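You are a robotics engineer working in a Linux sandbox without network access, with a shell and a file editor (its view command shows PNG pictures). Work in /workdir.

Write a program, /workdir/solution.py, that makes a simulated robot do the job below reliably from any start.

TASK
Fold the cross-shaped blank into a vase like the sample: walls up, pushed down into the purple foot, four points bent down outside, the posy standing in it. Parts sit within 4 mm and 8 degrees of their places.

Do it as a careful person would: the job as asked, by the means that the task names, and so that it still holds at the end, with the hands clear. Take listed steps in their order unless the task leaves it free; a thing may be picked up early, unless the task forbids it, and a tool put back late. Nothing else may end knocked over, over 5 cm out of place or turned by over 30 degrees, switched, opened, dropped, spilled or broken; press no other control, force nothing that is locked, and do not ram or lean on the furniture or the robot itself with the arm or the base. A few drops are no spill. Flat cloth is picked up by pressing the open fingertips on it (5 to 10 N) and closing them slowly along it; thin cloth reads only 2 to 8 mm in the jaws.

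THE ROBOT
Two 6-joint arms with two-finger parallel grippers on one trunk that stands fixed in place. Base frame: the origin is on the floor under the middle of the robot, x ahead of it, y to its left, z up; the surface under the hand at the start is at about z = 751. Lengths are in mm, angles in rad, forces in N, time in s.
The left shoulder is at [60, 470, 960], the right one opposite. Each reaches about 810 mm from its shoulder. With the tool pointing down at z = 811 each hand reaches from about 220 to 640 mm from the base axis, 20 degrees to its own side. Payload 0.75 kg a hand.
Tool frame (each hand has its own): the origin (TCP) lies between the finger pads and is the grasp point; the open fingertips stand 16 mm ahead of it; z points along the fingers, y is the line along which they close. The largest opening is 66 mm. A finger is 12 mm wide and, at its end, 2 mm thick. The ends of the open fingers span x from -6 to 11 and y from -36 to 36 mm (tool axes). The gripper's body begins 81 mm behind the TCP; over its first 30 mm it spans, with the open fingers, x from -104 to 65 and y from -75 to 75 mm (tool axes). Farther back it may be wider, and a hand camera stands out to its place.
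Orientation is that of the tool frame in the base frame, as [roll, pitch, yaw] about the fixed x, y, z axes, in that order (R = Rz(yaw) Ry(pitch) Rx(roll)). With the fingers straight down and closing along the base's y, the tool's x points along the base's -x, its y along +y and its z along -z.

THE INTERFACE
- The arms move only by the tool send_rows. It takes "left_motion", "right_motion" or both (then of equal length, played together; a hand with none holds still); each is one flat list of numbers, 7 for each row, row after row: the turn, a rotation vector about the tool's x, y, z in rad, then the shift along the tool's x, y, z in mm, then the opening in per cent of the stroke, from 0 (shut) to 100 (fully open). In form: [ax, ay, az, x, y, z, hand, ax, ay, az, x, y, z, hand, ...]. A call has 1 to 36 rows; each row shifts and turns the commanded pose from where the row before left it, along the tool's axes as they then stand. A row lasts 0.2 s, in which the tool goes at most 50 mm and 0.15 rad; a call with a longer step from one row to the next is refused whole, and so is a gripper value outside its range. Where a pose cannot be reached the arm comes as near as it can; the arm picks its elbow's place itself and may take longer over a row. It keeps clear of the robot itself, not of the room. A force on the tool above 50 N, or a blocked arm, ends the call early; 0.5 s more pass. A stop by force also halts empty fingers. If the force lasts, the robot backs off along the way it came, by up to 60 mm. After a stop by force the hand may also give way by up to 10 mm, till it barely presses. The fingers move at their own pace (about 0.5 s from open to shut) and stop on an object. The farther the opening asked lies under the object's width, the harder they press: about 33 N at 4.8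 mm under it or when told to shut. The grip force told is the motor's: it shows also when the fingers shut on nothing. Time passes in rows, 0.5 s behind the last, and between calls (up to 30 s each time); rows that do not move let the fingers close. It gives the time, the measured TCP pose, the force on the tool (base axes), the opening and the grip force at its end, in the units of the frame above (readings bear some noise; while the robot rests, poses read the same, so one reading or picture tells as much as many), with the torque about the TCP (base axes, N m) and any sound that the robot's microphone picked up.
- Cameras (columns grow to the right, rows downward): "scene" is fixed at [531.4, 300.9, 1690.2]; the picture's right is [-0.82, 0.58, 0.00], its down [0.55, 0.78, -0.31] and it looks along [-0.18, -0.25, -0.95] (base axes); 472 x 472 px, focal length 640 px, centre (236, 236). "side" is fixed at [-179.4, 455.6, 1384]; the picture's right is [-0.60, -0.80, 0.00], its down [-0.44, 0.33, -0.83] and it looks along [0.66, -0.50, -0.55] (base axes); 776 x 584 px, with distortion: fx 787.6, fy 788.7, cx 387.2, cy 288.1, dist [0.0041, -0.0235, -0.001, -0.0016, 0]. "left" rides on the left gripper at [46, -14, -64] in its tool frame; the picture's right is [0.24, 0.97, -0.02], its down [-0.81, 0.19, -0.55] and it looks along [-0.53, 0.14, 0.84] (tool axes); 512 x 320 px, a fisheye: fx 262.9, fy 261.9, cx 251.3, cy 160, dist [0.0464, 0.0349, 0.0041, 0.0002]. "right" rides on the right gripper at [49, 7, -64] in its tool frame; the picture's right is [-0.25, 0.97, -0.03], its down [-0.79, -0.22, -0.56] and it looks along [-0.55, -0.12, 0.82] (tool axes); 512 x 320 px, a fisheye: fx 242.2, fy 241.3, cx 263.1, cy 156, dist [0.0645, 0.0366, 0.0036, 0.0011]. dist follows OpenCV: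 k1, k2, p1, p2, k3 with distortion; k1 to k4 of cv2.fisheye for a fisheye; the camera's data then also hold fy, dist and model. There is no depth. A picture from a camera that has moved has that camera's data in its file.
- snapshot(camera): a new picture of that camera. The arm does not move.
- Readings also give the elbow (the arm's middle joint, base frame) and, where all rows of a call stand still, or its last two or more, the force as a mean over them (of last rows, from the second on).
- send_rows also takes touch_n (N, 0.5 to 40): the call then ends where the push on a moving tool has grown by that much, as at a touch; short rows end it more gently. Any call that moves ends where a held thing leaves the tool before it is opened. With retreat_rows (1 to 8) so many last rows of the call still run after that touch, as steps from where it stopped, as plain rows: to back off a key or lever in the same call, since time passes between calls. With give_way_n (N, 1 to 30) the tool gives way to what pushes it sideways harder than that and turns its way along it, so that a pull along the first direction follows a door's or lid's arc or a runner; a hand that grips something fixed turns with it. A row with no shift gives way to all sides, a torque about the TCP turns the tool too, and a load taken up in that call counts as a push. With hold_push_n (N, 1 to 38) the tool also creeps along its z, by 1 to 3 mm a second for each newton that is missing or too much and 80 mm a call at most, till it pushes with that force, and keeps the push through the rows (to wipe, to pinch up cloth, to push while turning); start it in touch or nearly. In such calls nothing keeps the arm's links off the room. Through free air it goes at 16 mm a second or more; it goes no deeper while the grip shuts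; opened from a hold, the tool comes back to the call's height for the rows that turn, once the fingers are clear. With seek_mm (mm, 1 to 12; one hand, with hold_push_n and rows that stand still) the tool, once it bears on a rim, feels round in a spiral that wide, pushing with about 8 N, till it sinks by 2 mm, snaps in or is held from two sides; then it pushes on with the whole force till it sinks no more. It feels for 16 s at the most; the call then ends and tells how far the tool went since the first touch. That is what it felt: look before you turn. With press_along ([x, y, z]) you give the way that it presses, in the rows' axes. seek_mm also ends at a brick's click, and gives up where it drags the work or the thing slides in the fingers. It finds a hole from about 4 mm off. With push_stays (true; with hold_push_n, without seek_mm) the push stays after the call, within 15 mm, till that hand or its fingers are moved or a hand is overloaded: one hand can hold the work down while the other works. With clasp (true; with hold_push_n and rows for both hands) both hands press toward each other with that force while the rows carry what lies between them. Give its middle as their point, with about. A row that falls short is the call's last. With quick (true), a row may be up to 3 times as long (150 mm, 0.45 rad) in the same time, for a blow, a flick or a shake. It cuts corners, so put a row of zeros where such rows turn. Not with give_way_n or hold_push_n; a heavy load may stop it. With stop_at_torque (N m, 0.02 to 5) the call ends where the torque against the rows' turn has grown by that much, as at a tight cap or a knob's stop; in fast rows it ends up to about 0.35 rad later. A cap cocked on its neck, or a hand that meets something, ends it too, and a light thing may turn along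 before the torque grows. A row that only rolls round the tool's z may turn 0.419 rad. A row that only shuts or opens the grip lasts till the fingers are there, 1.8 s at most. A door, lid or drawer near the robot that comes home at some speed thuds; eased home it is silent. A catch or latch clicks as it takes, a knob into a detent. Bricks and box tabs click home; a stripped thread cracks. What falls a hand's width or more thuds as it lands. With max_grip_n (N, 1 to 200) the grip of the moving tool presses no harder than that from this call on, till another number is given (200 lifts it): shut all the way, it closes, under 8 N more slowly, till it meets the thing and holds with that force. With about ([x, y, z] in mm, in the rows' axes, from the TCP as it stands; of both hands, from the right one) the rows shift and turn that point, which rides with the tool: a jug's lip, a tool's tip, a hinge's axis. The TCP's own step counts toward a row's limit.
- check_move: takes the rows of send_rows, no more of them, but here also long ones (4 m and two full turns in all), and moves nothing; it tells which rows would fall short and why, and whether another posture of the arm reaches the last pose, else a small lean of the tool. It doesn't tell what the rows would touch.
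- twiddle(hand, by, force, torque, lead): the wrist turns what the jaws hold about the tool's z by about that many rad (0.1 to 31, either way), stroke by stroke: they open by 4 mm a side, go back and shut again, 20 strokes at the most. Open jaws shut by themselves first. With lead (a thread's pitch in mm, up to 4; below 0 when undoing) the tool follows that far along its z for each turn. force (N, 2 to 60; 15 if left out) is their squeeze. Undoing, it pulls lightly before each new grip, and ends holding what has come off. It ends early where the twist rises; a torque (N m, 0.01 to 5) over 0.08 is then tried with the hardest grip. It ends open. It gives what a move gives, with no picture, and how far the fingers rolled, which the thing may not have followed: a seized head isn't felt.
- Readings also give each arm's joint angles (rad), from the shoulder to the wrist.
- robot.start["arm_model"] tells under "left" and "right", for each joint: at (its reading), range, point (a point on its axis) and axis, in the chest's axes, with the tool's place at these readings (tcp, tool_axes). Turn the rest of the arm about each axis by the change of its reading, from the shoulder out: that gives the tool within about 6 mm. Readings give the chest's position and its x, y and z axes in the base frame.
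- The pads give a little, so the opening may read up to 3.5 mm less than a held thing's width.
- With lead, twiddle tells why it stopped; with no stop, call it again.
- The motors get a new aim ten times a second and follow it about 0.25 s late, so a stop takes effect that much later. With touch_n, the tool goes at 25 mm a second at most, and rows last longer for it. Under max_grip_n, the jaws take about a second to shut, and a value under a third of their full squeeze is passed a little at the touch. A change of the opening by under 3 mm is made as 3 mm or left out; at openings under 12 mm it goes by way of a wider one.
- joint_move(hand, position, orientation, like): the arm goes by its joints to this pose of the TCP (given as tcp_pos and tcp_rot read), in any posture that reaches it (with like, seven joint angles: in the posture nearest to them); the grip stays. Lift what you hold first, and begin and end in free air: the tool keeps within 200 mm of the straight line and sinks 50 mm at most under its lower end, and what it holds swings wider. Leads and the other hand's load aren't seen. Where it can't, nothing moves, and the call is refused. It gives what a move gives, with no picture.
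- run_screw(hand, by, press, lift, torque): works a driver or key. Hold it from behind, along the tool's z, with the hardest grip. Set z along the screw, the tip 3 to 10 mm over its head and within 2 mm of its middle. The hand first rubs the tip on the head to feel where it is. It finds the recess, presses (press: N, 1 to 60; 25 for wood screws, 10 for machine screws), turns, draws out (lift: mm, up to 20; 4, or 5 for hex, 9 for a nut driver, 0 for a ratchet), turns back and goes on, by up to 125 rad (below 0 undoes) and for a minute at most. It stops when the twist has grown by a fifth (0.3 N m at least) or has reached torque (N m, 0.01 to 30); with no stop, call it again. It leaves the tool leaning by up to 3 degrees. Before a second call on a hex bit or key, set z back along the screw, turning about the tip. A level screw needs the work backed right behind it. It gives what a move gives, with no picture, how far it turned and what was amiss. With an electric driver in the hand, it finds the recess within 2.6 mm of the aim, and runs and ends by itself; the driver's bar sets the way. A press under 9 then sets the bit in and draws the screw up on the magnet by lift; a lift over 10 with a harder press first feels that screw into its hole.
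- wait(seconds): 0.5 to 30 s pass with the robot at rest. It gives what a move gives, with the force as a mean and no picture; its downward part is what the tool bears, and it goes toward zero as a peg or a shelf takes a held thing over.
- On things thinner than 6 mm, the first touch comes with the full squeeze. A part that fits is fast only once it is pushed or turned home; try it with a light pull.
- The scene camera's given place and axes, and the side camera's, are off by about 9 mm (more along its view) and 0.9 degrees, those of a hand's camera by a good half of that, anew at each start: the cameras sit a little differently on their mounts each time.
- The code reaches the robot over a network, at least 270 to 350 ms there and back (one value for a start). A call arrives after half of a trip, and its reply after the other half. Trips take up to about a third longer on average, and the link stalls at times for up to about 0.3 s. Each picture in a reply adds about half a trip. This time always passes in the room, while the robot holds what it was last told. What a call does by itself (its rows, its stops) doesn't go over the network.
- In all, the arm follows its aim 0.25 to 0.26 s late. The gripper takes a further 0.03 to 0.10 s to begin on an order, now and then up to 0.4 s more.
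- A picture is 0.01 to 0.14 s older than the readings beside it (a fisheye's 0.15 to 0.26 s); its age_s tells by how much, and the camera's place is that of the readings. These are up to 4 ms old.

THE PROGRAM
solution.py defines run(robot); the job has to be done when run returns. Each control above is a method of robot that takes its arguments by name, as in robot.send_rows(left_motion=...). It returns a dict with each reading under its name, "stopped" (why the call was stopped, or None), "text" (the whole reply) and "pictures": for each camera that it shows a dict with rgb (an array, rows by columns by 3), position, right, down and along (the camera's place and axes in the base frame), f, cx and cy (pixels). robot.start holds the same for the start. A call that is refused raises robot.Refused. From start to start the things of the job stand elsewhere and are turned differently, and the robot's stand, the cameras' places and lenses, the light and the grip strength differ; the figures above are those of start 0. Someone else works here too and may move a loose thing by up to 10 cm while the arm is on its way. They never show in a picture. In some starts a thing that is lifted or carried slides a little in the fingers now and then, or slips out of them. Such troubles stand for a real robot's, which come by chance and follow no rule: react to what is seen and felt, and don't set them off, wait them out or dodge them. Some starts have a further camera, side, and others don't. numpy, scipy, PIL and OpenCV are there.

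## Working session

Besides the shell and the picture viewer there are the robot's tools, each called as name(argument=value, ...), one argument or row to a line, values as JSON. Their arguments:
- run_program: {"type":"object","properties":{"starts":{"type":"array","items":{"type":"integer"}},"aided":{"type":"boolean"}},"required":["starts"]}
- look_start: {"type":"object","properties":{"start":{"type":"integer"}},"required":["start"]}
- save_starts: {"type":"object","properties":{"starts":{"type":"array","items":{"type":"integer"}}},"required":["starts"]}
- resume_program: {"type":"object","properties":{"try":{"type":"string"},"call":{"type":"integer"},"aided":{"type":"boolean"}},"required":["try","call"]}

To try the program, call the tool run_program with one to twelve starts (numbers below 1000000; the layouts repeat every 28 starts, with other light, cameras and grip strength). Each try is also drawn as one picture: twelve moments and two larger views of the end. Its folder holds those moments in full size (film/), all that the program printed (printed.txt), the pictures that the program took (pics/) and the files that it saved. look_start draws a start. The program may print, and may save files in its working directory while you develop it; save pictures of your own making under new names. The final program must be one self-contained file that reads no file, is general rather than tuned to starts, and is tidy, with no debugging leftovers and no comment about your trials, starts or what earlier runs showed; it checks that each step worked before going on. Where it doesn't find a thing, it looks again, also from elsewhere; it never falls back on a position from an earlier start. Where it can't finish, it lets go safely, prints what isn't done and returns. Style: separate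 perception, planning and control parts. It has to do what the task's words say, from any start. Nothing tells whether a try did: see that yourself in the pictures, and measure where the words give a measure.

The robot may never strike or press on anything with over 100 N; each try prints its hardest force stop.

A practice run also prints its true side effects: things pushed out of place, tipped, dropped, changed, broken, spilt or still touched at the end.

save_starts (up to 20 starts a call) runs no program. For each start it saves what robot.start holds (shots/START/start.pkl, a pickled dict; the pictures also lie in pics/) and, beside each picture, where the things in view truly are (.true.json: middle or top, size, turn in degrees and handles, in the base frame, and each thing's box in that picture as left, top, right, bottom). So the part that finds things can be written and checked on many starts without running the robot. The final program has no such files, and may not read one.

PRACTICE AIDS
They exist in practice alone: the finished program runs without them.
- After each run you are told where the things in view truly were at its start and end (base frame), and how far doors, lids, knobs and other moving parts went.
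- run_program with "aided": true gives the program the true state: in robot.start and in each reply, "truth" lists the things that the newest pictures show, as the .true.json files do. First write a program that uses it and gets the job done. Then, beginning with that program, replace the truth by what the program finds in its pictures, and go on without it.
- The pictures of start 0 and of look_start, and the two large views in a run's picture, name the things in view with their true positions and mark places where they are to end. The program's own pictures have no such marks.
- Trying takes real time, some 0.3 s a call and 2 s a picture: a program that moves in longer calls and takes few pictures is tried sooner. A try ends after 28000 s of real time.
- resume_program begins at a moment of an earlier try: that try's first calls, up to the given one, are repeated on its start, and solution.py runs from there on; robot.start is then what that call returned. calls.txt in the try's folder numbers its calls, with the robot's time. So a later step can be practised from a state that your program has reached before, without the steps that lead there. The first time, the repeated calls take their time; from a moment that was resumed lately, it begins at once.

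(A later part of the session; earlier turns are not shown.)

```bash
cd /workdir && cat src/50_plan.py src/55_motions.py
```

```text
# ======================================================================================
# Planning: free space
# ======================================================================================

Obstacle = namedtuple("Obstacle", "distance margin", defaults=[25])


def block(pose, low, high):
    """Distance function of a box that spans from `low` to `high` in a pose's axes."""
    middle, half = np.add(low, high) / 2, np.subtract(high, low) / 2

    def distance(points):
        beyond = np.abs(unplace(pose, points) - middle) - half
        return length(np.maximum(beyond, 0)) + np.minimum(beyond.max(-1), 0)
    return distance


def column(pose, radius, low, high):
    """Distance function of a cylinder round a pose's z axis."""
    def distance(points):
        local = unplace(pose, points)
        beyond = np.stack([length(local[..., :2]) - radius,
                           np.abs(local[..., 2] - (low + high) / 2) - (high - low) / 2], -1)
        return length(np.maximum(beyond, 0)) + np.minimum(beyond.max(-1), 0)
    return distance


TRUNK = Obstacle(block(ORIGIN, [-500, -900, 0], [160, 900, 870]))
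ALL_THINGS = Obstacle(block(ORIGIN, [0, -900, 0], [900, 900, TABLE_HEIGHT + 225]))


def bulk(thing):
    """Distance functions of a thing's parts."""
    pose = thing.pose()
    if isinstance(thing, Card):
        return [block(compose(pose, frame), [*panel.min(0)[:2], -1], [*panel.max(0)[:2], 1])
                for frame, panel in zip(thing.frames(), thing.corners)]
    if isinstance(thing, Posy):
        return [column(pose, Posy.RADIUS, 0, 95), column(pose, 8, 0, Posy.HEIGHT),
                *(column((thing.world(flower), pose[1]), 19, -17, 15) for flower in Posy.FLOWERS)]
    if isinstance(thing, Sample):
        return [column(pose, 60, 0, 155), column(pose, 10, 0, Sample.HEIGHT)]
    return [column(pose, 43, 0, Foot.HEIGHT)]


def clutter(scene):
    """Distance function of the space beyond the board, where other things stand."""
    return block(scene.board.pose(), [Board.HALF[0] + 70, -900, -100], [900, 900, 110])


def obstacles(scene, *but):
    """Distance functions of all that a hand must keep clear of."""
    def nearest(parts):
        return lambda points: np.min([part(points) for part in parts], axis=0)

    board, others = scene.board.pose(), clutter(scene)
    found = [TRUNK, Obstacle(block(board, [-900, -900, -100], [900, 900, -Board.THICKNESS]), 6),
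             Obstacle(block(board, [*-Board.HALF, -100], [*Board.HALF, 0]), 6),
             Obstacle(column((scene.stand, board[1]), 1.3 * Board.STAND_HALF, -100, -2), 6),
             # The cluttered space is to be shunned, but is not forbidden.
             Obstacle(lambda points: np.maximum(20 + others(points) / 5, 8))]
    for thing in (*scene.loose, scene.sample):
        if not thing.position.any():
            found.append(Obstacle(block(board, [-150, -340, 0], [150, 340, Sample.HEIGHT])))
        elif thing not in but:
            found.append(Obstacle(nearest(bulk(thing))))
    return found


def clearances(hindrances, points):
    return np.array([obstacle.distance(points).min() for obstacle in hindrances])


def hand_axes(spin, lean=0.0, toward=0.0):
    """Fingers down with the camera's side at bearing `spin`, leaning to point `toward` a bearing."""
    return turn(lean * heading(toward - QUARTER)) @ tool_axes(-UP, heading(spin - QUARTER))


def rest_posture(side):
    return joint_angles(side, (SHOULDER[side] + [230, 0, 110], hand_axes(np.pi)))


class Space:
    """The free space of one arm among obstacles."""

    def __init__(self, side, hindrances, gap=FULL_GAP):
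        self.side, self.hindrances, self.gap = side, hindrances, gap

    def clearances(self, postures, gaps=None):
        """The least distance from each obstacle over some postures."""
        points = [link_points(self.side, q) for q in postures]
        points += [place(tool_pose(self.side, q), hand_points(gap))
                   for q, gap in zip(postures, gaps or itertools.repeat(self.gap))]
        return clearances(self.hindrances, np.concatenate(points))

    def postures(self, poses, first):
        """Joint angles along poses, or None where one is out of reach or the wrist would flip."""
        path = [first]
        for pose in poses:
            path.append(joint_angles(self.side, pose, path[-1]))
            if joint_room(path[-1]) < 0 or path[-1][4] * np.sign(first[4]) < 0.2:
                return None
        return path[1:]

    def raised(self, q):
        """Postures ever higher above a posture, drawn back toward the shoulder where need be."""
        position, rot = tool_pose(self.side, q)
        path = []
        for rise in (50, 110, 180, 260):
            for back in (0, 25, 50, 90, 140):
                higher = joint_angles(self.side, (position + rise * UP - back * heading(q[0]), rot), q)
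                higher[3:] = np.clip(higher, JOINT_MIN, JOINT_MAX)[3:]
                if joint_room(higher) >= 0:
                    path.append(higher)
                    break
        return path

    def route(self, start, goal):
        """The lowest way between two postures that keeps clear of the obstacles."""
        def leg(a, b):
            key = a.tobytes(), b.tobytes()
            if key not in known:
                known[key] = self.clearances(np.linspace(a, b, int(np.abs(b - a).max() / 0.05) + 2)).min()
            return known[key]

        known = {}
        ups, downs = self.raised(start), self.raised(goal)
        at_start, at_goal = (min(0.8 * self.clearances([q]).min() - 2, 25) for q in (start, goal))
        ways = []
        for i, j in sorted(itertools.product(range(len(ups) + 1), range(len(downs) + 1)), key=sum):
            way = [start] + ups[:i] + downs[:j][::-1] + [goal]
            spare = min(leg(a, b) - min(at_start if n < max(i, 1) else 25, at_goal if n > i - (j == 0) else 25)
                        for n, (a, b) in enumerate(zip(way, way[1:])))
            if spare >= 0:
                return way[1:]
            ways.append((spare, way[1:]))
        spare, way = max(ways, key=lambda entry: entry[0])
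        if spare < -12:
            raise Setback(f"the {self.side} arm finds no free way")
        return way


Plan = namedtuple("Plan", "side posture motion cost")


def best_plan(motions, hindrances):
    """Of some motions, the one that an arm does with the most room to spare, or None."""
    best, least = None, np.inf
    margins = np.array([obstacle.margin for obstacle in hindrances])
    for motion, side in itertools.product(sorted(motions, key=lambda motion: motion.cost), SIDES):
        space, steps = Space(side, hindrances), motion.steps()
        for first in both_postures(side, steps[0][0]):
            if motion.cost >= least or not space.postures([pose for pose, _ in steps], first):
                continue
            poses, gaps = zip(*in_between(steps, 35))
            path = space.postures(poses, first)
            if not path:
                continue
            cost = (motion.cost + ramp(min(map(joint_room, path)), 0.3, 0) ** 2
                    + ramp(min(abs(q[4]) for q in path), 0.55, 0.2) ** 2)
            if cost < least:
                spare = space.clearances(path, gaps)
                cost += 3 * (ramp(spare, margins, 0) ** 2).sum()
                if cost < least and spare.min() > 2:
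                    best, least = Plan(side, path[0], motion, cost), cost
    return best


def viewpoints(arm, hindrances, target, distances):
    """Free postures from which the hand's camera sees a point just above the fingertips."""
    eye, rot = arm.camera.mount()
    sight, space, found = rot @ unit([0, -0.12, 1]), Space(arm.side, hindrances), []
    leans = [(0, 0)] + [(lean * DEG, toward * DEG) for lean in (25, 50) for toward in range(0, 360, 45)]
    for distance, spin, lean in itertools.product(distances, np.arange(0, 360, 30) * DEG, leans):
        axes = hand_axes(spin, *lean)
        q = joint_angles(arm.side, (target - axes @ (eye + distance * sight), axes))
        if joint_room(q) > 0 and q[4] > 0.4 and (axes @ sight)[2] < -0.5 and space.clearances([q]).min() > 25:
            found.append(q)
    return found


def best_viewpoint(arm, scene, thing, earlier):
    """A posture near the present one that shows a thing freely, and from another side than earlier views."""
    target = thing.world(thing.MIDDLE)
    screens = [part for other in (scene.posy, scene.sample) for part in bulk(other)
               if length((other.position - target)[:2]) > 40]

    def eye(q):
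        return compose(tool_pose(arm.side, q), arm.camera.mount())[0]

    def sameness(q):
        return max((unit(eye(q) - target) @ unit(view.pose()[0] - target) for view in earlier), default=0)

    def cost(q):
        line = np.linspace(target, eye(q), 10)
        return (np.abs(q - arm.joints()).max() + 4 * abs(unit(eye(q) - target)[2] - 0.75)
                + 3 * max((ramp(screen(line).min(), 45, 0) for screen in screens), default=0)
                + 4 * ramp(sameness(q), 0.55, 1))

    for distance in thing.VIEW_DISTANCE * np.array([1, 1.35]):
        if fresh := [q for q in viewpoints(arm, obstacles(scene), target, (distance,)) if sameness(q) < 0.95]:
            return min(fresh, key=cost)
    return None


def most_varied(postures, count):
    """A few postures far from each other, in the order of a short tour from a middling one."""
    weights = np.array([2, 2, 2, 1, 1.3, 0.6])
    postures = np.array(postures)
    chosen = [postures[length((postures - np.median(postures, axis=0)) * weights).argmin()]]
    while len(chosen) < min(count, len(postures)):
        chosen.append(postures[np.min([length((postures - q) * weights) for q in chosen], 0).argmax()])
    tour = [chosen.pop(0)]
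    while chosen:
        tour.append(chosen.pop(int(np.argmin([np.abs(q - tour[-1]).max() for q in chosen]))))
    return tour


# ======================================================================================
# Planning: the motions of the job
#
# A motion holds lists of (tool pose, opening) steps, and a cost that ranks it among its like.
# ======================================================================================

WALL_RAISED, WALL_CREASED, POINT_BENT = 25 * DEG, 45 * DEG, 95 * DEG

Grasp = namedtuple("Grasp", "pose opening approach force gaps cost")
Grasp.__doc__ = "A tool pose in a thing's axes; how to come to it; the gaps that show it is held."


def fingertips_at(point, axes):
    return point - axes @ FINGERTIP, axes


def wall_hold(roll, skew, up=46.5, aside=0.0):
    """The tool's pose in the axes of a wall that it pinches."""
    return fingertips_at(np.array([up, aside, 0]), rot_z(skew) @ tool_axes([-1, 0, 0], roll * UP))


def wall_grasps(card, owner):
    """Grasps of the blank's walls (the raised ones, if any), in the axes of the thing that they carry."""
    base, flat = compose(invert(owner.pose()), card.pose()), card.walls.max() < WALL_RAISED
    walls = [compose(base, frame) for frame, raised, bent in zip(card.frames(), card.walls, card.points)
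             if flat or raised > WALL_RAISED and bent < 40 * DEG]
    return [Grasp(compose(wall, wall_hold(roll, skew, 46.5 + 12 * abs(skew))),
                  30 if flat else 44, 75, 200, (-1, 2), 2 * abs(skew))
            for wall in walls for roll in (1, -1) for skew in np.array([0, 20, -20, 45, -45]) * DEG]


def rim_grasps():
    holds = [(fingertips_at([31.5, 0, 23], rot_y(-7 * DEG) @ rot_x(lean) @ tool_axes(-UP, [roll, 0, 0])), lean)
             for roll in (1, -1) for lean in np.array([0, 20, -20, 40, -40]) * DEG]
    return [Grasp(compose((np.zeros(3), rot_z(wall * QUARTER)), hold), 26, 45, 15, (1, 13), abs(lean))
            for hold, lean in holds for wall in range(4)]


def leaf_grasps(leans, across=0.0):
    """Grasps of the posy's leaf above the flowers: by its faces, or (a quarter turn across) by its edges."""
    return [Grasp(backed(fingertips_at(149 * UP, rot_z(across) @ rot_y(lean) @ tool_axes(-UP, [0, roll, 0])), -8),
                  24 + 8 * across, 55, 15 + 10 * abs(lean), (0.8, 17), abs(lean) + 0.3 * across)
            for roll in (1, -1) for lean in np.array(leans) * DEG]


def stem_grasps(posy):
    """Grasps from above of a posy that lies, by the leaf's lower end; its stump would be crushed."""
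    _, axes = posy.pose()
    along, grasps = bearing(axes[:, 2]), []
    flat_side = wrap(np.arctan2(axes[2, 1], axes[:, 1] @ heading(along + QUARTER)), np.pi)
    for half, lean, off in np.array(list(itertools.product((0, 180), range(-30, 61, 15), (0, 15, -15)))) * DEG:
        tool = turn((np.clip(flat_side, -0.5, 0.5) + off) * heading(along)) @ hand_axes(along + half, lean, along)
        hold = compose(invert(posy.pose()), backed(fingertips_at(posy.world((52 + 22 * max(lean, 0)) * UP), tool), -7))
        grasps.append(Grasp(hold, 32, 50, 20, (0.8, 20), abs(lean) + 2 * abs(off)))
    return grasps


class Carry:
    """Take a thing by a grasp, move it through a list of poses and let go of it."""

    def __init__(self, grasp, path, cost=0.0):
        self.grasp, self.path, self.cost = grasp, path, grasp.cost + cost

    def steps(self):
        poses = [compose(pose, self.grasp.pose) for pose in self.path]
        poses = [backed(poses[0], self.grasp.approach), *poses, backed(poses[-1], self.grasp.approach)]
        return [(pose, self.grasp.opening) for pose in poses]


def carry_path(scene, thing, goal):
    """Poses of a thing from where it is, straight up, across as low as is free, and down to a goal."""
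    start, hindrances = thing.pose(), obstacles(scene, *scene.load(thing)) + [Obstacle(clutter(scene))]
    hull = unplace(start, np.concatenate([part.world(part.hull()) for part in scene.load(thing)]))
    for height in max(start[0][2], goal[0][2]) + np.arange(12, 220, 8):
        ends = [(shifted(pose, (height - pose[0][2]) * UP), 0) for pose in (start, goal)]
        across = [pose for pose, _ in in_between(ends, 20)]
        points = np.concatenate([place(pose, hull) for pose in across])
        if clearances(hindrances, points).min() >= 8:
            break
    return [start, *across, goal]


def plan_carry(scene, thing, grasps, goals):
    """The best way to bring a thing to one of some (pose, cost) goals."""
    paths = [(carry_path(scene, thing, pose), cost) for pose, cost in goals]
    motions = [Carry(grasp, *path) for grasp in grasps for path in paths]
    return best_plan(motions, obstacles(scene, *scene.load(thing)))


def upright_goals(position, yaw, twists):
    return [((position, rot_z(yaw + twist)), 0.4 * abs(twist)) for twist in np.array(twists) * DEG]


def plan_foot_move(scene, position):
    """The best way to move the foot; a corner toward the nearer shoulder eases the work on it."""
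    corner_first = bearing(nearer_shoulder(position) - position) + 45 * DEG
    twist = np.clip(wrap(corner_first - scene.foot.yaw, QUARTER), -15 * DEG, 15 * DEG)
    grasps = wall_grasps(scene.card, scene.foot) if scene.in_foot(scene.card) else rim_grasps()
    return plan_carry(scene, scene.foot, grasps, upright_goals(position, scene.foot.yaw + twist, [0]))


def plan_standing(scene, position):
    """The best way to take the posy by its leaf and stand it at a position."""
    posy, steep = scene.posy, (-75, -60, -45, 45, 60, 75)
    grasps = leaf_grasps(steep) + leaf_grasps(steep, QUARTER) if posy.lies else leaf_grasps(range(-60, 61, 15))
    return plan_carry(scene, posy, grasps, upright_goals(position, posy.yaw, range(-120, 121, 30)))


def plan_planting(scene):
    """The best way to stand the posy in the vase; if it can be, square to the walls as in the sample."""
    posy, foot = scene.posy, scene.foot
    seat = np.array([*(scene.card.position + foot.position)[:2] / 2, foot.position[2] + Foot.SEAT - 1])
    goals = upright_goals(seat, posy.yaw + wrap(foot.yaw - posy.yaw, QUARTER), [0, 90, -90])
    return plan_carry(scene, posy, leaf_grasps(range(-45, 46, 15)), goals) or plan_standing(scene, seat)


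def free_beds(scene):
    """Free poses for the lying posy with its stump on the board, the nearest first."""
    posy, beds = scene.posy, []
    others = [Obstacle(part) for thing in (scene.foot, scene.card, scene.sample) for part in bulk(thing)]
    others += [Obstacle(clutter(scene)), Obstacle(lambda points: apart(points, scene.stand) - 35)]
    for spot in scene.board.world(grid([-60, -20, 20, 60], range(-250, 251, 50), [Posy.RADIUS + 1])):
        for twist in np.arange(-160, 161, 20) * DEG:
            bed = spot, rot_z(twist) @ posy.pose()[1]
            points = place(bed, posy.hull())
            if clearances(others, points).min() > 20 and unplace(scene.board.pose(), points)[:, 0].min() > -110:
                beds.append(bed)
    return sorted(beds, key=lambda bed: pose_distance(bed, posy.pose(), 100))


def plan_righting(scene):
    """The best way to stand the lying posy up; if it lies awkwardly, to lay it down better first."""
    posy, start, beds = scene.posy, scene.posy.pose(), free_beds(scene)
    options = [(plan.cost, plan) for bed in beds[:12:4] if (plan := plan_standing(scene, scene.floor(bed[0])))]
    for bed in [] if options else beds[:60]:
        if laying := plan_carry(scene, posy, stem_grasps(posy), [(bed, 0)]):
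            posy.put(bed)
            if standing := plan_standing(scene, scene.floor(bed[0])):
                options.append((laying.cost + standing.cost, laying))
            posy.put(start)
    return min(options, key=lambda option: option[0], default=(0, None))[1]


class Fold:
    """Pinch a wall, crease it beyond upright on the stand, and turn the blank.

    It is turned by `midway` when the wall is at its `top` angle, and by `twist` in the end.
    """

    def __init__(self, scene, wall, roll, skew, top, midway, twist):
        self.start, self.angle, self.stand = scene.card.pose(), scene.card.walls[wall], scene.stand
        self.wall, self.roll, self.skew, self.top = wall, roll, skew, top
        self.hold = wall_hold(roll, skew)
        self.yaws = scene.card.yaw + np.array([0, midway, twist])
        self.result = self.stand, rot_z(self.yaws[2])
        self.cost = 1.5 * abs(skew) + 0.1 * abs(twist) + 0.8 * abs(midway)

    def reach(self):
        """Steps to where the shutting fingers take the wall; a flat one is reached under."""
        def under(radius, height, pitch):
            """The lower fingertip at a radius and a height from the blank's middle."""
            slope = rot_z(out + self.skew) @ rot_y(-pitch * DEG)
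            tip = self.start[0] + radius * heading(out) + height * UP + FULL_GAP / 2 * slope[:, 2]
            return fingertips_at(tip, slope @ wall_hold(self.roll, 0)[1]), FULL_GAP

        out = self.yaws[0] + self.wall * QUARTER
        if self.angle < 18 * DEG:
            return [under(150, 20, 30), under(145, -15, 30), under(115, -21, 28), under(82, -22, 27), under(78, -6, 15)]
        pinch = compose(compose(self.start, Card.wall_frame(self.wall, max(self.angle, 24 * DEG))), self.hold)
        return [(backed(pinch, 80), 40), (pinch, 40)]

    def refit(self, tool, card):
        """Take the hold on the wall as it is measured; gives how much of the wall is in the fingers."""
        seen = compose(invert(compose(card.pose(), card.frames()[self.wall])), tool)
        up, aside, _ = place(seen, FINGERTIP)
        self.hold = wall_hold(self.roll, bearing(-seen[1][:, 2]), up, aside)
        return Card.WALL - up

    def holding(self, angle, inset, rise, yaw):
        """The step that holds the wall at an angle, with its hinge inside the stand's edge and above it."""
        base = self.stand + rise * UP - inset * heading(yaw + self.wall * QUARTER), rot_z(yaw)
        return compose(compose(base, Card.wall_frame(self.wall, angle * DEG)), self.hold), 0

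    def crease(self):
        first = max(self.angle / DEG, 20)
        return [self.holding(first + share * (self.top - first), 10 * ramp(share, 0, 0.3),
                             2 + 12 * ramp(share, 0.7, 0), np.interp(share, (0.3, 1), self.yaws[:2]))
                for share in np.linspace(0, 1, 8)]

    def ease(self):
        return [self.holding(self.top + (72 - self.top) * ramp(share, 0, 0.7), 10 * ramp(share, 1, 0.5),
                             2 + 5 * ramp(share, 0, 0.5), np.interp(share, (0.2, 1), self.yaws[1:]))
                for share in np.linspace(0.1, 1, 10)]

    def leave(self):
        pose, _ = self.ease()[-1]
        return [(pose, 56), (backed(pose, 80), 56)]

    def steps(self):
        return self.reach() + self.crease() + self.ease() + self.leave()


def handy_bearing(scene):
    """The way that a flat wall should face to be taken: about toward the board's free end."""
    along = scene.board.yaw + QUARTER
    free_end = along + np.pi * (heading(along) @ (scene.stand - scene.board.position) < 0)
    shoulder = nearer_shoulder(scene.stand + 200 * heading(free_end))
    in_reach = bearing(shoulder - scene.stand) - np.sign(shoulder[1]) * 48 * DEG
    return free_end + 0.5 * wrap(in_reach - free_end)


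def plan_fold(scene, walls):
    """The best way to crease one of some walls that leaves another one handy."""
    facing = wrap(scene.card.yaw + np.arange(4) * QUARTER - handy_bearing(scene))
    motions = []
    for wall, twist in itertools.product(walls, np.arange(-135, 136, 15) * DEG):
        amiss = min((abs(wrap(facing[other] + twist)) for other in walls if other != wall), default=0)
        top = 108 if scene.card.walls[wall] < 30 * DEG else 118
        if abs(facing[wall]) < 100 * DEG and amiss < 50 * DEG:
            for roll, skew, midway in itertools.product((1, -1), (0, 15, -15, 30, -30), (0, 40, -40)):
                motions.append(Fold(scene, wall, roll, skew * DEG, top, midway * DEG, twist))
                motions[-1].cost += 8 * amiss ** 2
    return best_plan(motions, obstacles(scene, scene.card))


def plan_return_to_stand(scene, walls):
    """The best way to put the blank on its stand anew with one of some walls handy; a flat one comes aslant."""
    card, goals = scene.card, []
    slant = 12 * DEG * (card.walls.max() < WALL_RAISED)
    for wall, twist in itertools.product(walls, np.array([0, 15, -15, 30, -30]) * DEG):
        goal = (scene.stand + (1 + Card.HALF * slant) * UP,
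                rot_z(handy_bearing(scene) + twist) @ rot_y(-slant) @ rot_z(-wall * QUARTER))
        if pose_distance(goal, card.pose(), 40) > 8:
            goals.append((goal, abs(twist) + pose_distance(goal, card.pose(), 100) / 400))
    return plan_carry(scene, card, wall_grasps(card, card), goals)


def plan_setting(scene):
    """The best way to set the creased blank into the mouth of the foot."""
    yaw = scene.card.yaw + wrap(scene.foot.yaw - scene.card.yaw, QUARTER)
    goals = upright_goals(scene.foot.position + 31 * UP, yaw, [0, 90, -90])
    return plan_carry(scene, scene.card, wall_grasps(scene.card, scene.card), goals)


class Press:
    """Push the blank's base down to its seat in the foot with shut fingers."""

    def __init__(self, scene, spin):
        def at(height):
            return fingertips_at(scene.foot.position + height * UP, hand_axes(spin))

        base = scene.height_in_foot(scene.card)
        self.above, self.near, self.bottom = at(base + 120), at(base + 6), at(Foot.SEAT + 3)
        self.eased, self.halfway = at(Foot.SEAT + 13), at(Foot.SEAT + 60)
        self.cost = 0.0

    def steps(self):
        return [(self.above, 0), (self.bottom, 0)]


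def plan_press(scene):
    motions = [Press(scene, scene.foot.yaw + k * QUARTER) for k in range(4)]
    return best_plan(motions, obstacles(scene, scene.card, scene.foot))


class Bend:
    """Spread a point outward while the other finger braces the far wall, then pinch it to its wall."""

    def __init__(self, card, wall, roll, slant, lean):
        crease = place(compose(card.pose(), card.frames()[4 + wall]), np.zeros(3))
        out = card.yaw + wall * QUARTER

        def at(beyond, above, gap, tilt=0):
            """The outer fingertip so far beyond and above the crease."""
            axes = hand_axes(out + roll * QUARTER, tilt * DEG, out) @ rot_y(lean)
            tip = crease + beyond * heading(out) + above * UP + 23 * lean * heading(out + roll * QUARTER)
            return fingertips_at(tip - roll * gap / 2 * axes[:, 1], axes), gap

        self.enter = [at(-22, 50, 14), at(-22, 4, 14, slant)]
        self.spread = [at(-9, slant / 2, 40, slant), at(-4, slant / 2 + 1, 50, slant), at(13, slant / 2 + 3, 66, slant)]
        self.wrap = [at(14, -3, 66, 4), at(14, -4, 22), at(13, -12, 19), at(9, -20, 14), at(5, -20, 14)]
        self.leave = [at(13, -20, 30), at(24, -20, 50), at(39, -18, 66), at(39, 50, 66)]
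        self.wall, self.cost = wall, 0.3 * (16 - slant) + 4 * abs(lean)

    def steps(self):
        return self.enter + self.spread + self.wrap + self.leave


def plan_bend(scene, walls):
    motions = [Bend(scene.card, *way) for way in itertools.product(walls, (1, -1), (16, 10), (0, 15 * DEG, -15 * DEG))]
    return best_plan(motions, obstacles(scene, scene.card, scene.foot))


def in_sweep(scene, thing):
    """Whether a thing is in the way of the flat blank as it is turned on its stand."""
    return scene.card.walls.min() < WALL_CREASED and apart(thing.world(thing.hull()), scene.stand).min() < 138


def layout_gains(scene):
    """Places for the foot and the posy (their present ones first), and the room to work that each pair gains."""
    def short(spots, other, wanted):
        return np.maximum(wanted - apart(spots, other), 0)

    def beyond_reach(a, a_most, b, b_most):
        """How far two places are from being both within the reach of one arm."""
        return np.min([np.maximum(apart(a, point) - a_most, 0) + np.maximum(apart(b, point) - b_most, 0)
                       for point in SHOULDER.values()], axis=0)

    def choices(thing):
        spots = scene.board.world(grid(np.arange(-64, 65, 8), np.arange(-252, 253, 8), [0]))
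        spots = np.vstack([thing.position, spots])
        way = length(spots - thing.position)
        return spots, (0.05 * way + 12 * (way > 0)) / (5 if seated else 1) + beyond_reach(spots, 670, spots[0], 690)

    card, foot, posy = scene.card, scene.foot, scene.posy
    seated = scene.in_foot(card) and scene.height_in_foot(card) < 15
    on_stand = 131 if card.walls.min() < WALL_CREASED else 40 if scene.in_foot(card) else 70
    feet, foot_cost = choices(foot)
    foot_cost += (2 * np.maximum(36 - scene.board.margin(feet), 0) + 2 * short(feet, scene.stand, on_stand + 54)
                  + 0.5 * short(feet, scene.sample.position, 175) + short(feet, scene.sample.position, 150))
    foot_cost[1:] += 1e6 * (scene.in_foot(card) and not seated)
    posies, posy_cost = choices(posy)
    posy_cost += 2 * short(posies, scene.stand, on_stand + 62) + short(posies, scene.sample.position, 125)
    posy_cost[1:] += 1e6 * posy.lies
    feet = feet[:, None]
    in_the_way = np.minimum(short(feet, posy.position, 110), short(posies, foot.position, 110))
    cost = (foot_cost[:, None] + posy_cost + beyond_reach(feet, 530, posies, 650) + in_the_way
            + 0.7 * short(feet, posies, 165))
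    return feet[:, 0], posies, cost[0, 0] - cost


def plan_room(scene):
    """The first move toward the best layout for which all moves can be made: its plan and its thing."""
    feet, posies, gains = layout_gains(scene)
    before = [thing.pose() for thing in scene.loose]
    while gains.max() > 0:
        i, j = np.unravel_index(gains.argmax(), gains.shape)
        moves = [(scene.foot, plan_foot_move, feet, i, gains), (scene.posy, plan_standing, posies, j, gains.T)]
        if apart(feet[i], posies[0]) < apart(posies[j], feet[0]):
            moves.reverse()
        plans = []
        for thing, planner, places, chosen, own_gains in moves:
            if chosen:
                plans.append((planner(scene, places[chosen]), thing))
                scene.move(thing, (places[chosen], thing.pose()[1]))
                if not plans[-1][0]:
                    own_gains[1:][apart(places[1:], places[chosen]) < 45] = 0
        for thing, pose in zip(scene.loose, before):
            thing.put(pose)
        if all(plan for plan, _ in plans):
            return plans[0]
    raise Setback("no room could be made")
```

```bash
cd /workdir && cat src/60_skills.py src/70_job.py
```

```text
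# ======================================================================================
# Skills: looking, reaching and carrying
# ======================================================================================

class Worker:
    """Joins perception, planning and control."""

    def __init__(self, robot):
        self.rig = Rig(robot)
        self.scene, self.calibrated = None, False
        self.last_alarm = ORIGIN
        self.chance = np.random.default_rng(0)

    def hindrances(self):
        return obstacles(self.scene) if self.scene else [TRUNK, ALL_THINGS]

    def swing_to(self, arm, posture):
        if np.abs(posture - arm.joints()).max() > 0.03:
            arm.swing(*Space(arm.side, self.hindrances(), arm.opening).route(arm.joints(), posture))

    def park(self, but=None):
        for arm in self.rig.arms.values():
            if arm is not but:
                self.swing_to(arm, rest_posture(arm.side))

    def travel(self, arm, posture, opening):
        """Bring one arm to a posture in free air, with the other out of the way."""
        self.park(but=arm)
        arm.opening = min(arm.opening, opening)
        self.swing_to(arm, posture)
        if abs(opening - arm.gap) > 3:
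            arm.grip(opening)

    def view_from(self, arm, posture):
        self.travel(arm, posture, FULL_GAP)
        return arm.look()

    def tour(self, arm, target, distances, count):
        """Views of about a point from several very different postures, other ones each time."""
        target = target + self.chance.uniform(-15, 15, 3)
        for posture in most_varied(viewpoints(arm, self.hindrances(), target, distances), count):
            yield self.view_from(arm, posture)

    def half_of_board(self, arm):
        """The middle of the board's half on an arm's side."""
        return min(self.scene.board.world([[0, 100, 30], [0, -100, 30]]),
                   key=lambda point: length(point - SHOULDER[arm.side]))

    def first_views(self):
        """Views in which to seek the board: from the room, and then from high up by the hands."""
        yield from self.rig.overviews()
        for arm in self.rig.arms.values():
            yield from self.tour(arm, np.array([400, SHOULDER[arm.side][1] / 4, TABLE_HEIGHT]), (480,), 3)

    def survey(self):
        """Find all things, and calibrate the cameras and arms on them."""
        self.scene = None
        self.park()
        self.scene = next((scene for scene in map(Scene.begun_from, self.first_views()) if scene), None)
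        if not self.scene:
            raise Setback("the board with the blank was not found")
        scene, calibration = self.scene, Calibration(self.scene)
        calibration.add(self.rig.overviews())
        for arm in self.rig.arms.values():
            calibration.add(self.tour(arm, self.half_of_board(arm), (350, 420), 3))
        for thing in (scene.sample, scene.foot, scene.posy):
            if not scene.locate(thing, calibration.views):
                raise Setback(f"the {thing.NAME} was not found")
        calibration.refine([scene.foot, scene.posy])
        for arm in reversed(self.rig.arms.values()):
            calibration.add(self.tour(arm, self.half_of_board(arm), (200, 270), 4))
            if calibration.count(arm.camera) < 4:
                raise Setback(f"the {arm.side} arm could not be calibrated")
        calibration.refine([])
        self.calibrated = True

    def note_changes(self, views, *but):
        """Follow up any loose thing that views no longer show in its place."""
        for thing in self.scene.loose:
            if thing not in but and not self.scene.unmoved(thing, views):
                self.scene.doubt(thing)
                self.scene.locate(thing, views)

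    def close_views(self, thing, count):
        """Views of a thing by the arm that is at work, or else by the other."""
        views = []
        for arm in sorted(self.rig.arms.values(), key=lambda arm: length(arm.pose()[0] - thing.position)):
            while len(views) < count:
                posture = best_viewpoint(arm, self.scene, thing, views)
                if posture is None:
                    break
                views.append(self.view_from(arm, posture))
        return views

    def seek(self, thing):
        """Look for a thing all over the table."""
        self.park()
        views = self.rig.overviews()
        for arm in self.rig.arms.values():
            views += self.tour(arm, self.half_of_board(arm), (350, 420), 3)
        self.note_changes(views, thing)
        if not self.scene.locate(thing, views):
            raise Setback(f"the {thing.NAME} was not found")

    def inspect(self, thing):
        """Measure a thing, and what forms one piece with it, from close by."""
        scene, things, expected = self.scene, self.scene.together(thing), thing.position
        views = self.close_views(things[-1], 2) + self.rig.overviews()
        lost = [part for part in things if not scene.locate(part, views)]
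        self.note_changes(views, *things)
        if lost:
            self.seek(lost[0])
        if length(thing.position - expected) < (10 if lost else 50):
            for part in things:
                scene.doubtful.pop(part, None)

    def refresh(self):
        """Make sure of where all things are."""
        for _ in range(8):
            if not self.scene.doubtful:
                return
            self.inspect(next(iter(self.scene.doubtful)))
        raise Setback("the things could not be measured")

    def approach(self, plan, thing):
        """Go to the start of a motion on a thing, and make sure that the thing is still there."""
        if not plan:
            raise Setback(f"neither arm has a free way to the {thing.NAME}")
        arm, (pose, opening) = self.rig.arms[plan.side], plan.motion.steps()[0]
        self.travel(arm, plan.posture, opening)
        arm.settle(pose, 2)
        views = [arm.look(), *self.rig.overviews()]
        self.note_changes(views, *self.scene.together(thing))
        if not self.scene.unmoved(thing, views) and pose_distance(thing.pose(), self.last_alarm, 30) > 3:
            self.last_alarm = thing.pose()
            self.note_changes(views)
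        if self.scene.doubtful:
            raise Setback("something was moved")
        self.scene.doubt(thing)
        return arm, plan.motion

    def carry(self, plan, thing, into=None):
        """Pick a thing up and set it down at the end of its planned path, which may lie in another thing."""
        arm, carry = self.approach(plan, thing)
        grasp, way = carry.grasp, [(pose, 0) for pose, _ in carry.steps()[1:-2]]
        arm.move(way[0][0], 40)
        arm.grip(0, grasp.force, rows=7)
        if not grasp.gaps[0] <= arm.gap <= grasp.gaps[1]:
            raise Setback(f"the fingers missed the {thing.NAME}")
        arm.follow(way[1:], 70)
        down = self.aim(arm, thing, carry, into)
        if down:
            height = carry.path[-2][0][2] - carry.path[-1][0][2]
            for above in [height] + [8] * int(height > 30):
                arm.move(shifted(down, above * UP), 30)
            arm.follow([(down, 0)], 30)
        else:
            arm.follow(way[::-1], 50)
        self.scene.move(thing, carry.path[-1 if down else 0])
        arm.grip(grasp.opening, 200)
        arm.follow([(backed(arm.pose(), grasp.approach), grasp.opening)], 50)

    def see_held(self, arm, thing, hold):
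        """Measure a thing that should be in the hand with the tool at `hold`; tells whether it is there."""
        scene, views = self.scene, [arm.look(), *self.rig.overviews()]
        scene.move(thing, compose(arm.pose(), invert(hold)))
        held = scene.locate(thing, views, anywhere=False) or scene.unmoved(thing, views)
        self.note_changes(views, *scene.load(thing))
        return held

    def aim(self, arm, thing, carry, into):
        """The tool pose that sets a held thing down, as it now sits in the hand; None if its goal has gone."""
        scene, goal = self.scene, carry.path[-1]
        if not self.see_held(arm, thing, carry.grasp.pose):
            return None
        crowding = [other for other in scene.doubtful if other is not thing and apart(other.position, goal[0]) < 90]
        if into in scene.doubtful or crowding:
            return None
        return compose(goal, compose(invert(thing.pose()), arm.pose()))

    def withdraw(self):
        """Let go, draw the hands back from whatever they touch, and park the arms."""
        for arm in self.rig.arms.values():
            if self.calibrated and arm.pose()[0][2] < self.scene.board.position[2] + 270:
                arm.grip(max(arm.opening, min(arm.gap + 14, FULL_GAP)), 200)
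                arm.back_off(80)
        if self.calibrated:
            self.note_changes(self.rig.overviews())
        self.park()


# ======================================================================================
# The job: each stage has a check on what was measured, and an action toward it
# ======================================================================================

def flat_walls(scene):
    return list(np.flatnonzero(scene.card.walls < WALL_CREASED))


def upright_points(scene):
    return list(np.flatnonzero(scene.card.points < POINT_BENT))


def posy_may_stay(scene):
    """A posy that lies may wait until it is in the way or is wanted."""
    return not scene.posy.lies or upright_points(scene) and not in_sweep(scene, scene.posy)


def has_room(scene):
    if flat_walls(scene) and not (in_sweep(scene, scene.foot) or in_sweep(scene, scene.posy)):
        return True
    if is_seated(scene) and upright_points(scene) and all(plan_bend(scene, [w]) for w in upright_points(scene)):
        return True
    if not upright_points(scene) and plan_planting(scene):
        return True
    return scene.in_foot(scene.posy) or layout_gains(scene)[2].max() <= 0


def is_set(scene):
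    card, foot = scene.card, scene.foot
    return (scene.in_foot(card) and apart(card.position, foot.position) < 7 and card.lean < 15 * DEG
            and abs(wrap(card.yaw - foot.yaw, QUARTER)) < 10 * DEG)


def is_seated(scene):
    card = scene.card
    slack = 5 if card.points.max() > POINT_BENT else 3
    return is_set(scene) and scene.height_in_foot(card) < Foot.SEAT + slack and card.lean < 5 * DEG


def is_planted(scene):
    posy = scene.posy
    return (scene.in_foot(posy) and scene.height_in_foot(posy) < Foot.SEAT + 4
            and apart(posy.world(150 * UP), scene.foot.position) < 12)


def right_posy(worker):
    worker.carry(plan_righting(worker.scene), worker.scene.posy)


def make_room(worker):
    """Move the foot to where it stands firm and within reach, or the posy clear of the work."""
    worker.carry(*plan_room(worker.scene))


def raise_wall(worker):
    """Crease one wall so far that it stays up when it is let go."""
    scene, card = worker.scene, worker.scene.card
    plan = apart(card.position, scene.stand) < 35 and card.lean < 5 * DEG and plan_fold(scene, flat_walls(scene))
    if not plan:
        return worker.carry(plan_return_to_stand(scene, flat_walls(scene)), card)
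    arm, fold = worker.approach(plan, card)
    arm.follow(fold.reach()[1:], 50, learn=True)
    arm.grip(0, 200)
    held = worker.see_held(arm, card, compose(card.frames()[fold.wall], fold.hold))
    scene.doubt(card, [fold.wall])
    if not held or fold.refit(arm.pose(), card) < 10:
        arm.follow(fold.crease()[:1], 30)
        card.put((scene.stand, rot_z(card.yaw)))
        arm.grip(fold.reach()[-1][1])
        raise Setback("the wall is not well in the fingers")
    arm.follow(fold.crease(), 80)
    card.bend(fold.wall, 60 * DEG)
    worker.rig.call("wait", seconds=8)
    arm.follow(fold.ease(), 100, learn=True)
    card.put(fold.result)
    arm.grip(fold.leave()[0][1])
    arm.follow(fold.leave()[1:])


def set_in_foot(worker):
    """Set the creased blank into the foot; if it lies awkwardly, on the stand first."""
    scene = worker.scene
    if plan := plan_setting(scene):
        worker.carry(plan, scene.card, into=scene.foot)
    else:
        worker.carry(plan_return_to_stand(scene, range(4)), scene.card)


def push_down(worker):
    """Press the base into the foot, whose rim brings the walls upright."""
    scene, card = worker.scene, worker.scene.card
    arm, press = worker.approach(plan_press(scene), card)
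    scene.doubt(card, range(8))
    arm.move(press.near, tolerance=1.5)
    arm.sink(press.bottom, 28)
    if arm.pose()[0][2] < press.bottom[0][2] + 12:
        card.put((scene.foot.position + Foot.SEAT * UP, rot_z(card.yaw)))
        card.bend(range(4), 88 * DEG)
    shake_off(arm, press)
    arm.follow([(press.above, 0)])


def shake_off(arm, press):
    """The points may cling to the hand: work the fingers close above the board until the foot stays behind."""
    for _ in range(4):
        arm.follow([(press.eased, 0)], 30)
        before = arm.look().maps["purple"]
        for opening in (14, 0):
            arm.grip(opening)
        arm.follow([(press.halfway, 0)], 40)
        after = arm.look().maps["purple"]
        if np.minimum(before, after).sum() <= 0.5 * np.maximum(before, after).sum():
            return
    arm.follow([(press.eased, 0)], 30)
    raise Setback("the vase clings to the hand")


def bend_point(worker):
    """Bend one point down outside and hold it flat until its crease has set."""
    scene, card = worker.scene, worker.scene.card
    arm, bend = worker.approach(plan_bend(scene, upright_points(scene)), card)
    scene.doubt(card, [4 + bend.wall, 4 + (bend.wall + 2) % 4])
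    arm.move(bend.enter[-1][0], tolerance=1.0)
    arm.follow(bend.spread, 5)
    arm.follow(bend.wrap, 15)
    arm.grip(0, 200)
    worker.rig.call("wait", seconds=18)
    card.bend(4 + bend.wall, 107 * DEG)
    arm.grip(bend.leave[0][1])
    arm.follow(bend.leave[1:], 25)


def plant_posy(worker):
    scene = worker.scene
    worker.carry(plan_planting(scene), scene.posy, into=scene.foot)


Stage = namedtuple("Stage", "result done action tries")
PREPARATIONS = (Stage("posy upright", posy_may_stay, right_posy, 6), Stage("room to work", has_room, make_room, 9))
STAGES = (Stage("walls up", lambda scene: not flat_walls(scene), raise_wall, 14),
          Stage("blank set in the foot", is_set, set_in_foot, 6),
          Stage("blank pushed down", is_seated, push_down, 7),
          Stage("four points bent down", lambda scene: not upright_points(scene), bend_point, 10),
          Stage("posy standing in the vase", is_planted, plant_posy, 5))


def next_stage(scene, tried):
    """The first stage that is not done and still has tries; none that needs a blank in the foot without it."""
    for stage in PREPARATIONS + STAGES:
        if not stage.done(scene):
            if tried.count(stage) < stage.tries:
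                return stage
            if stage in STAGES and not is_set(scene):
                break
    return None


def work(worker):
    """Measure, act toward the next stage, and recover from setbacks, until nothing is left to try."""
    tried, setbacks_in_a_row = [], 0
    while setbacks_in_a_row < 5:
        try:
            if not worker.calibrated:
                worker.survey()
            worker.refresh()
            while stage := next_stage(worker.scene, tried):
                tried.append(stage)
                setbacks_in_a_row = 0
                stage.action(worker)
                worker.refresh()
            return
        except Setback as setback:
            print(f"Setback: {setback}.")
            setbacks_in_a_row += 1
            with contextlib.suppress(Setback):
                worker.withdraw()


def run(robot):
    worker = Worker(robot)
    work(worker)
    with contextlib.suppress(Setback):
        worker.park()
    missing = [stage.result for stage in STAGES if not (worker.calibrated and stage.done(worker.scene))]
    print("Not done: " + "; ".join(missing) + "." if missing else "The vase is finished.")
```

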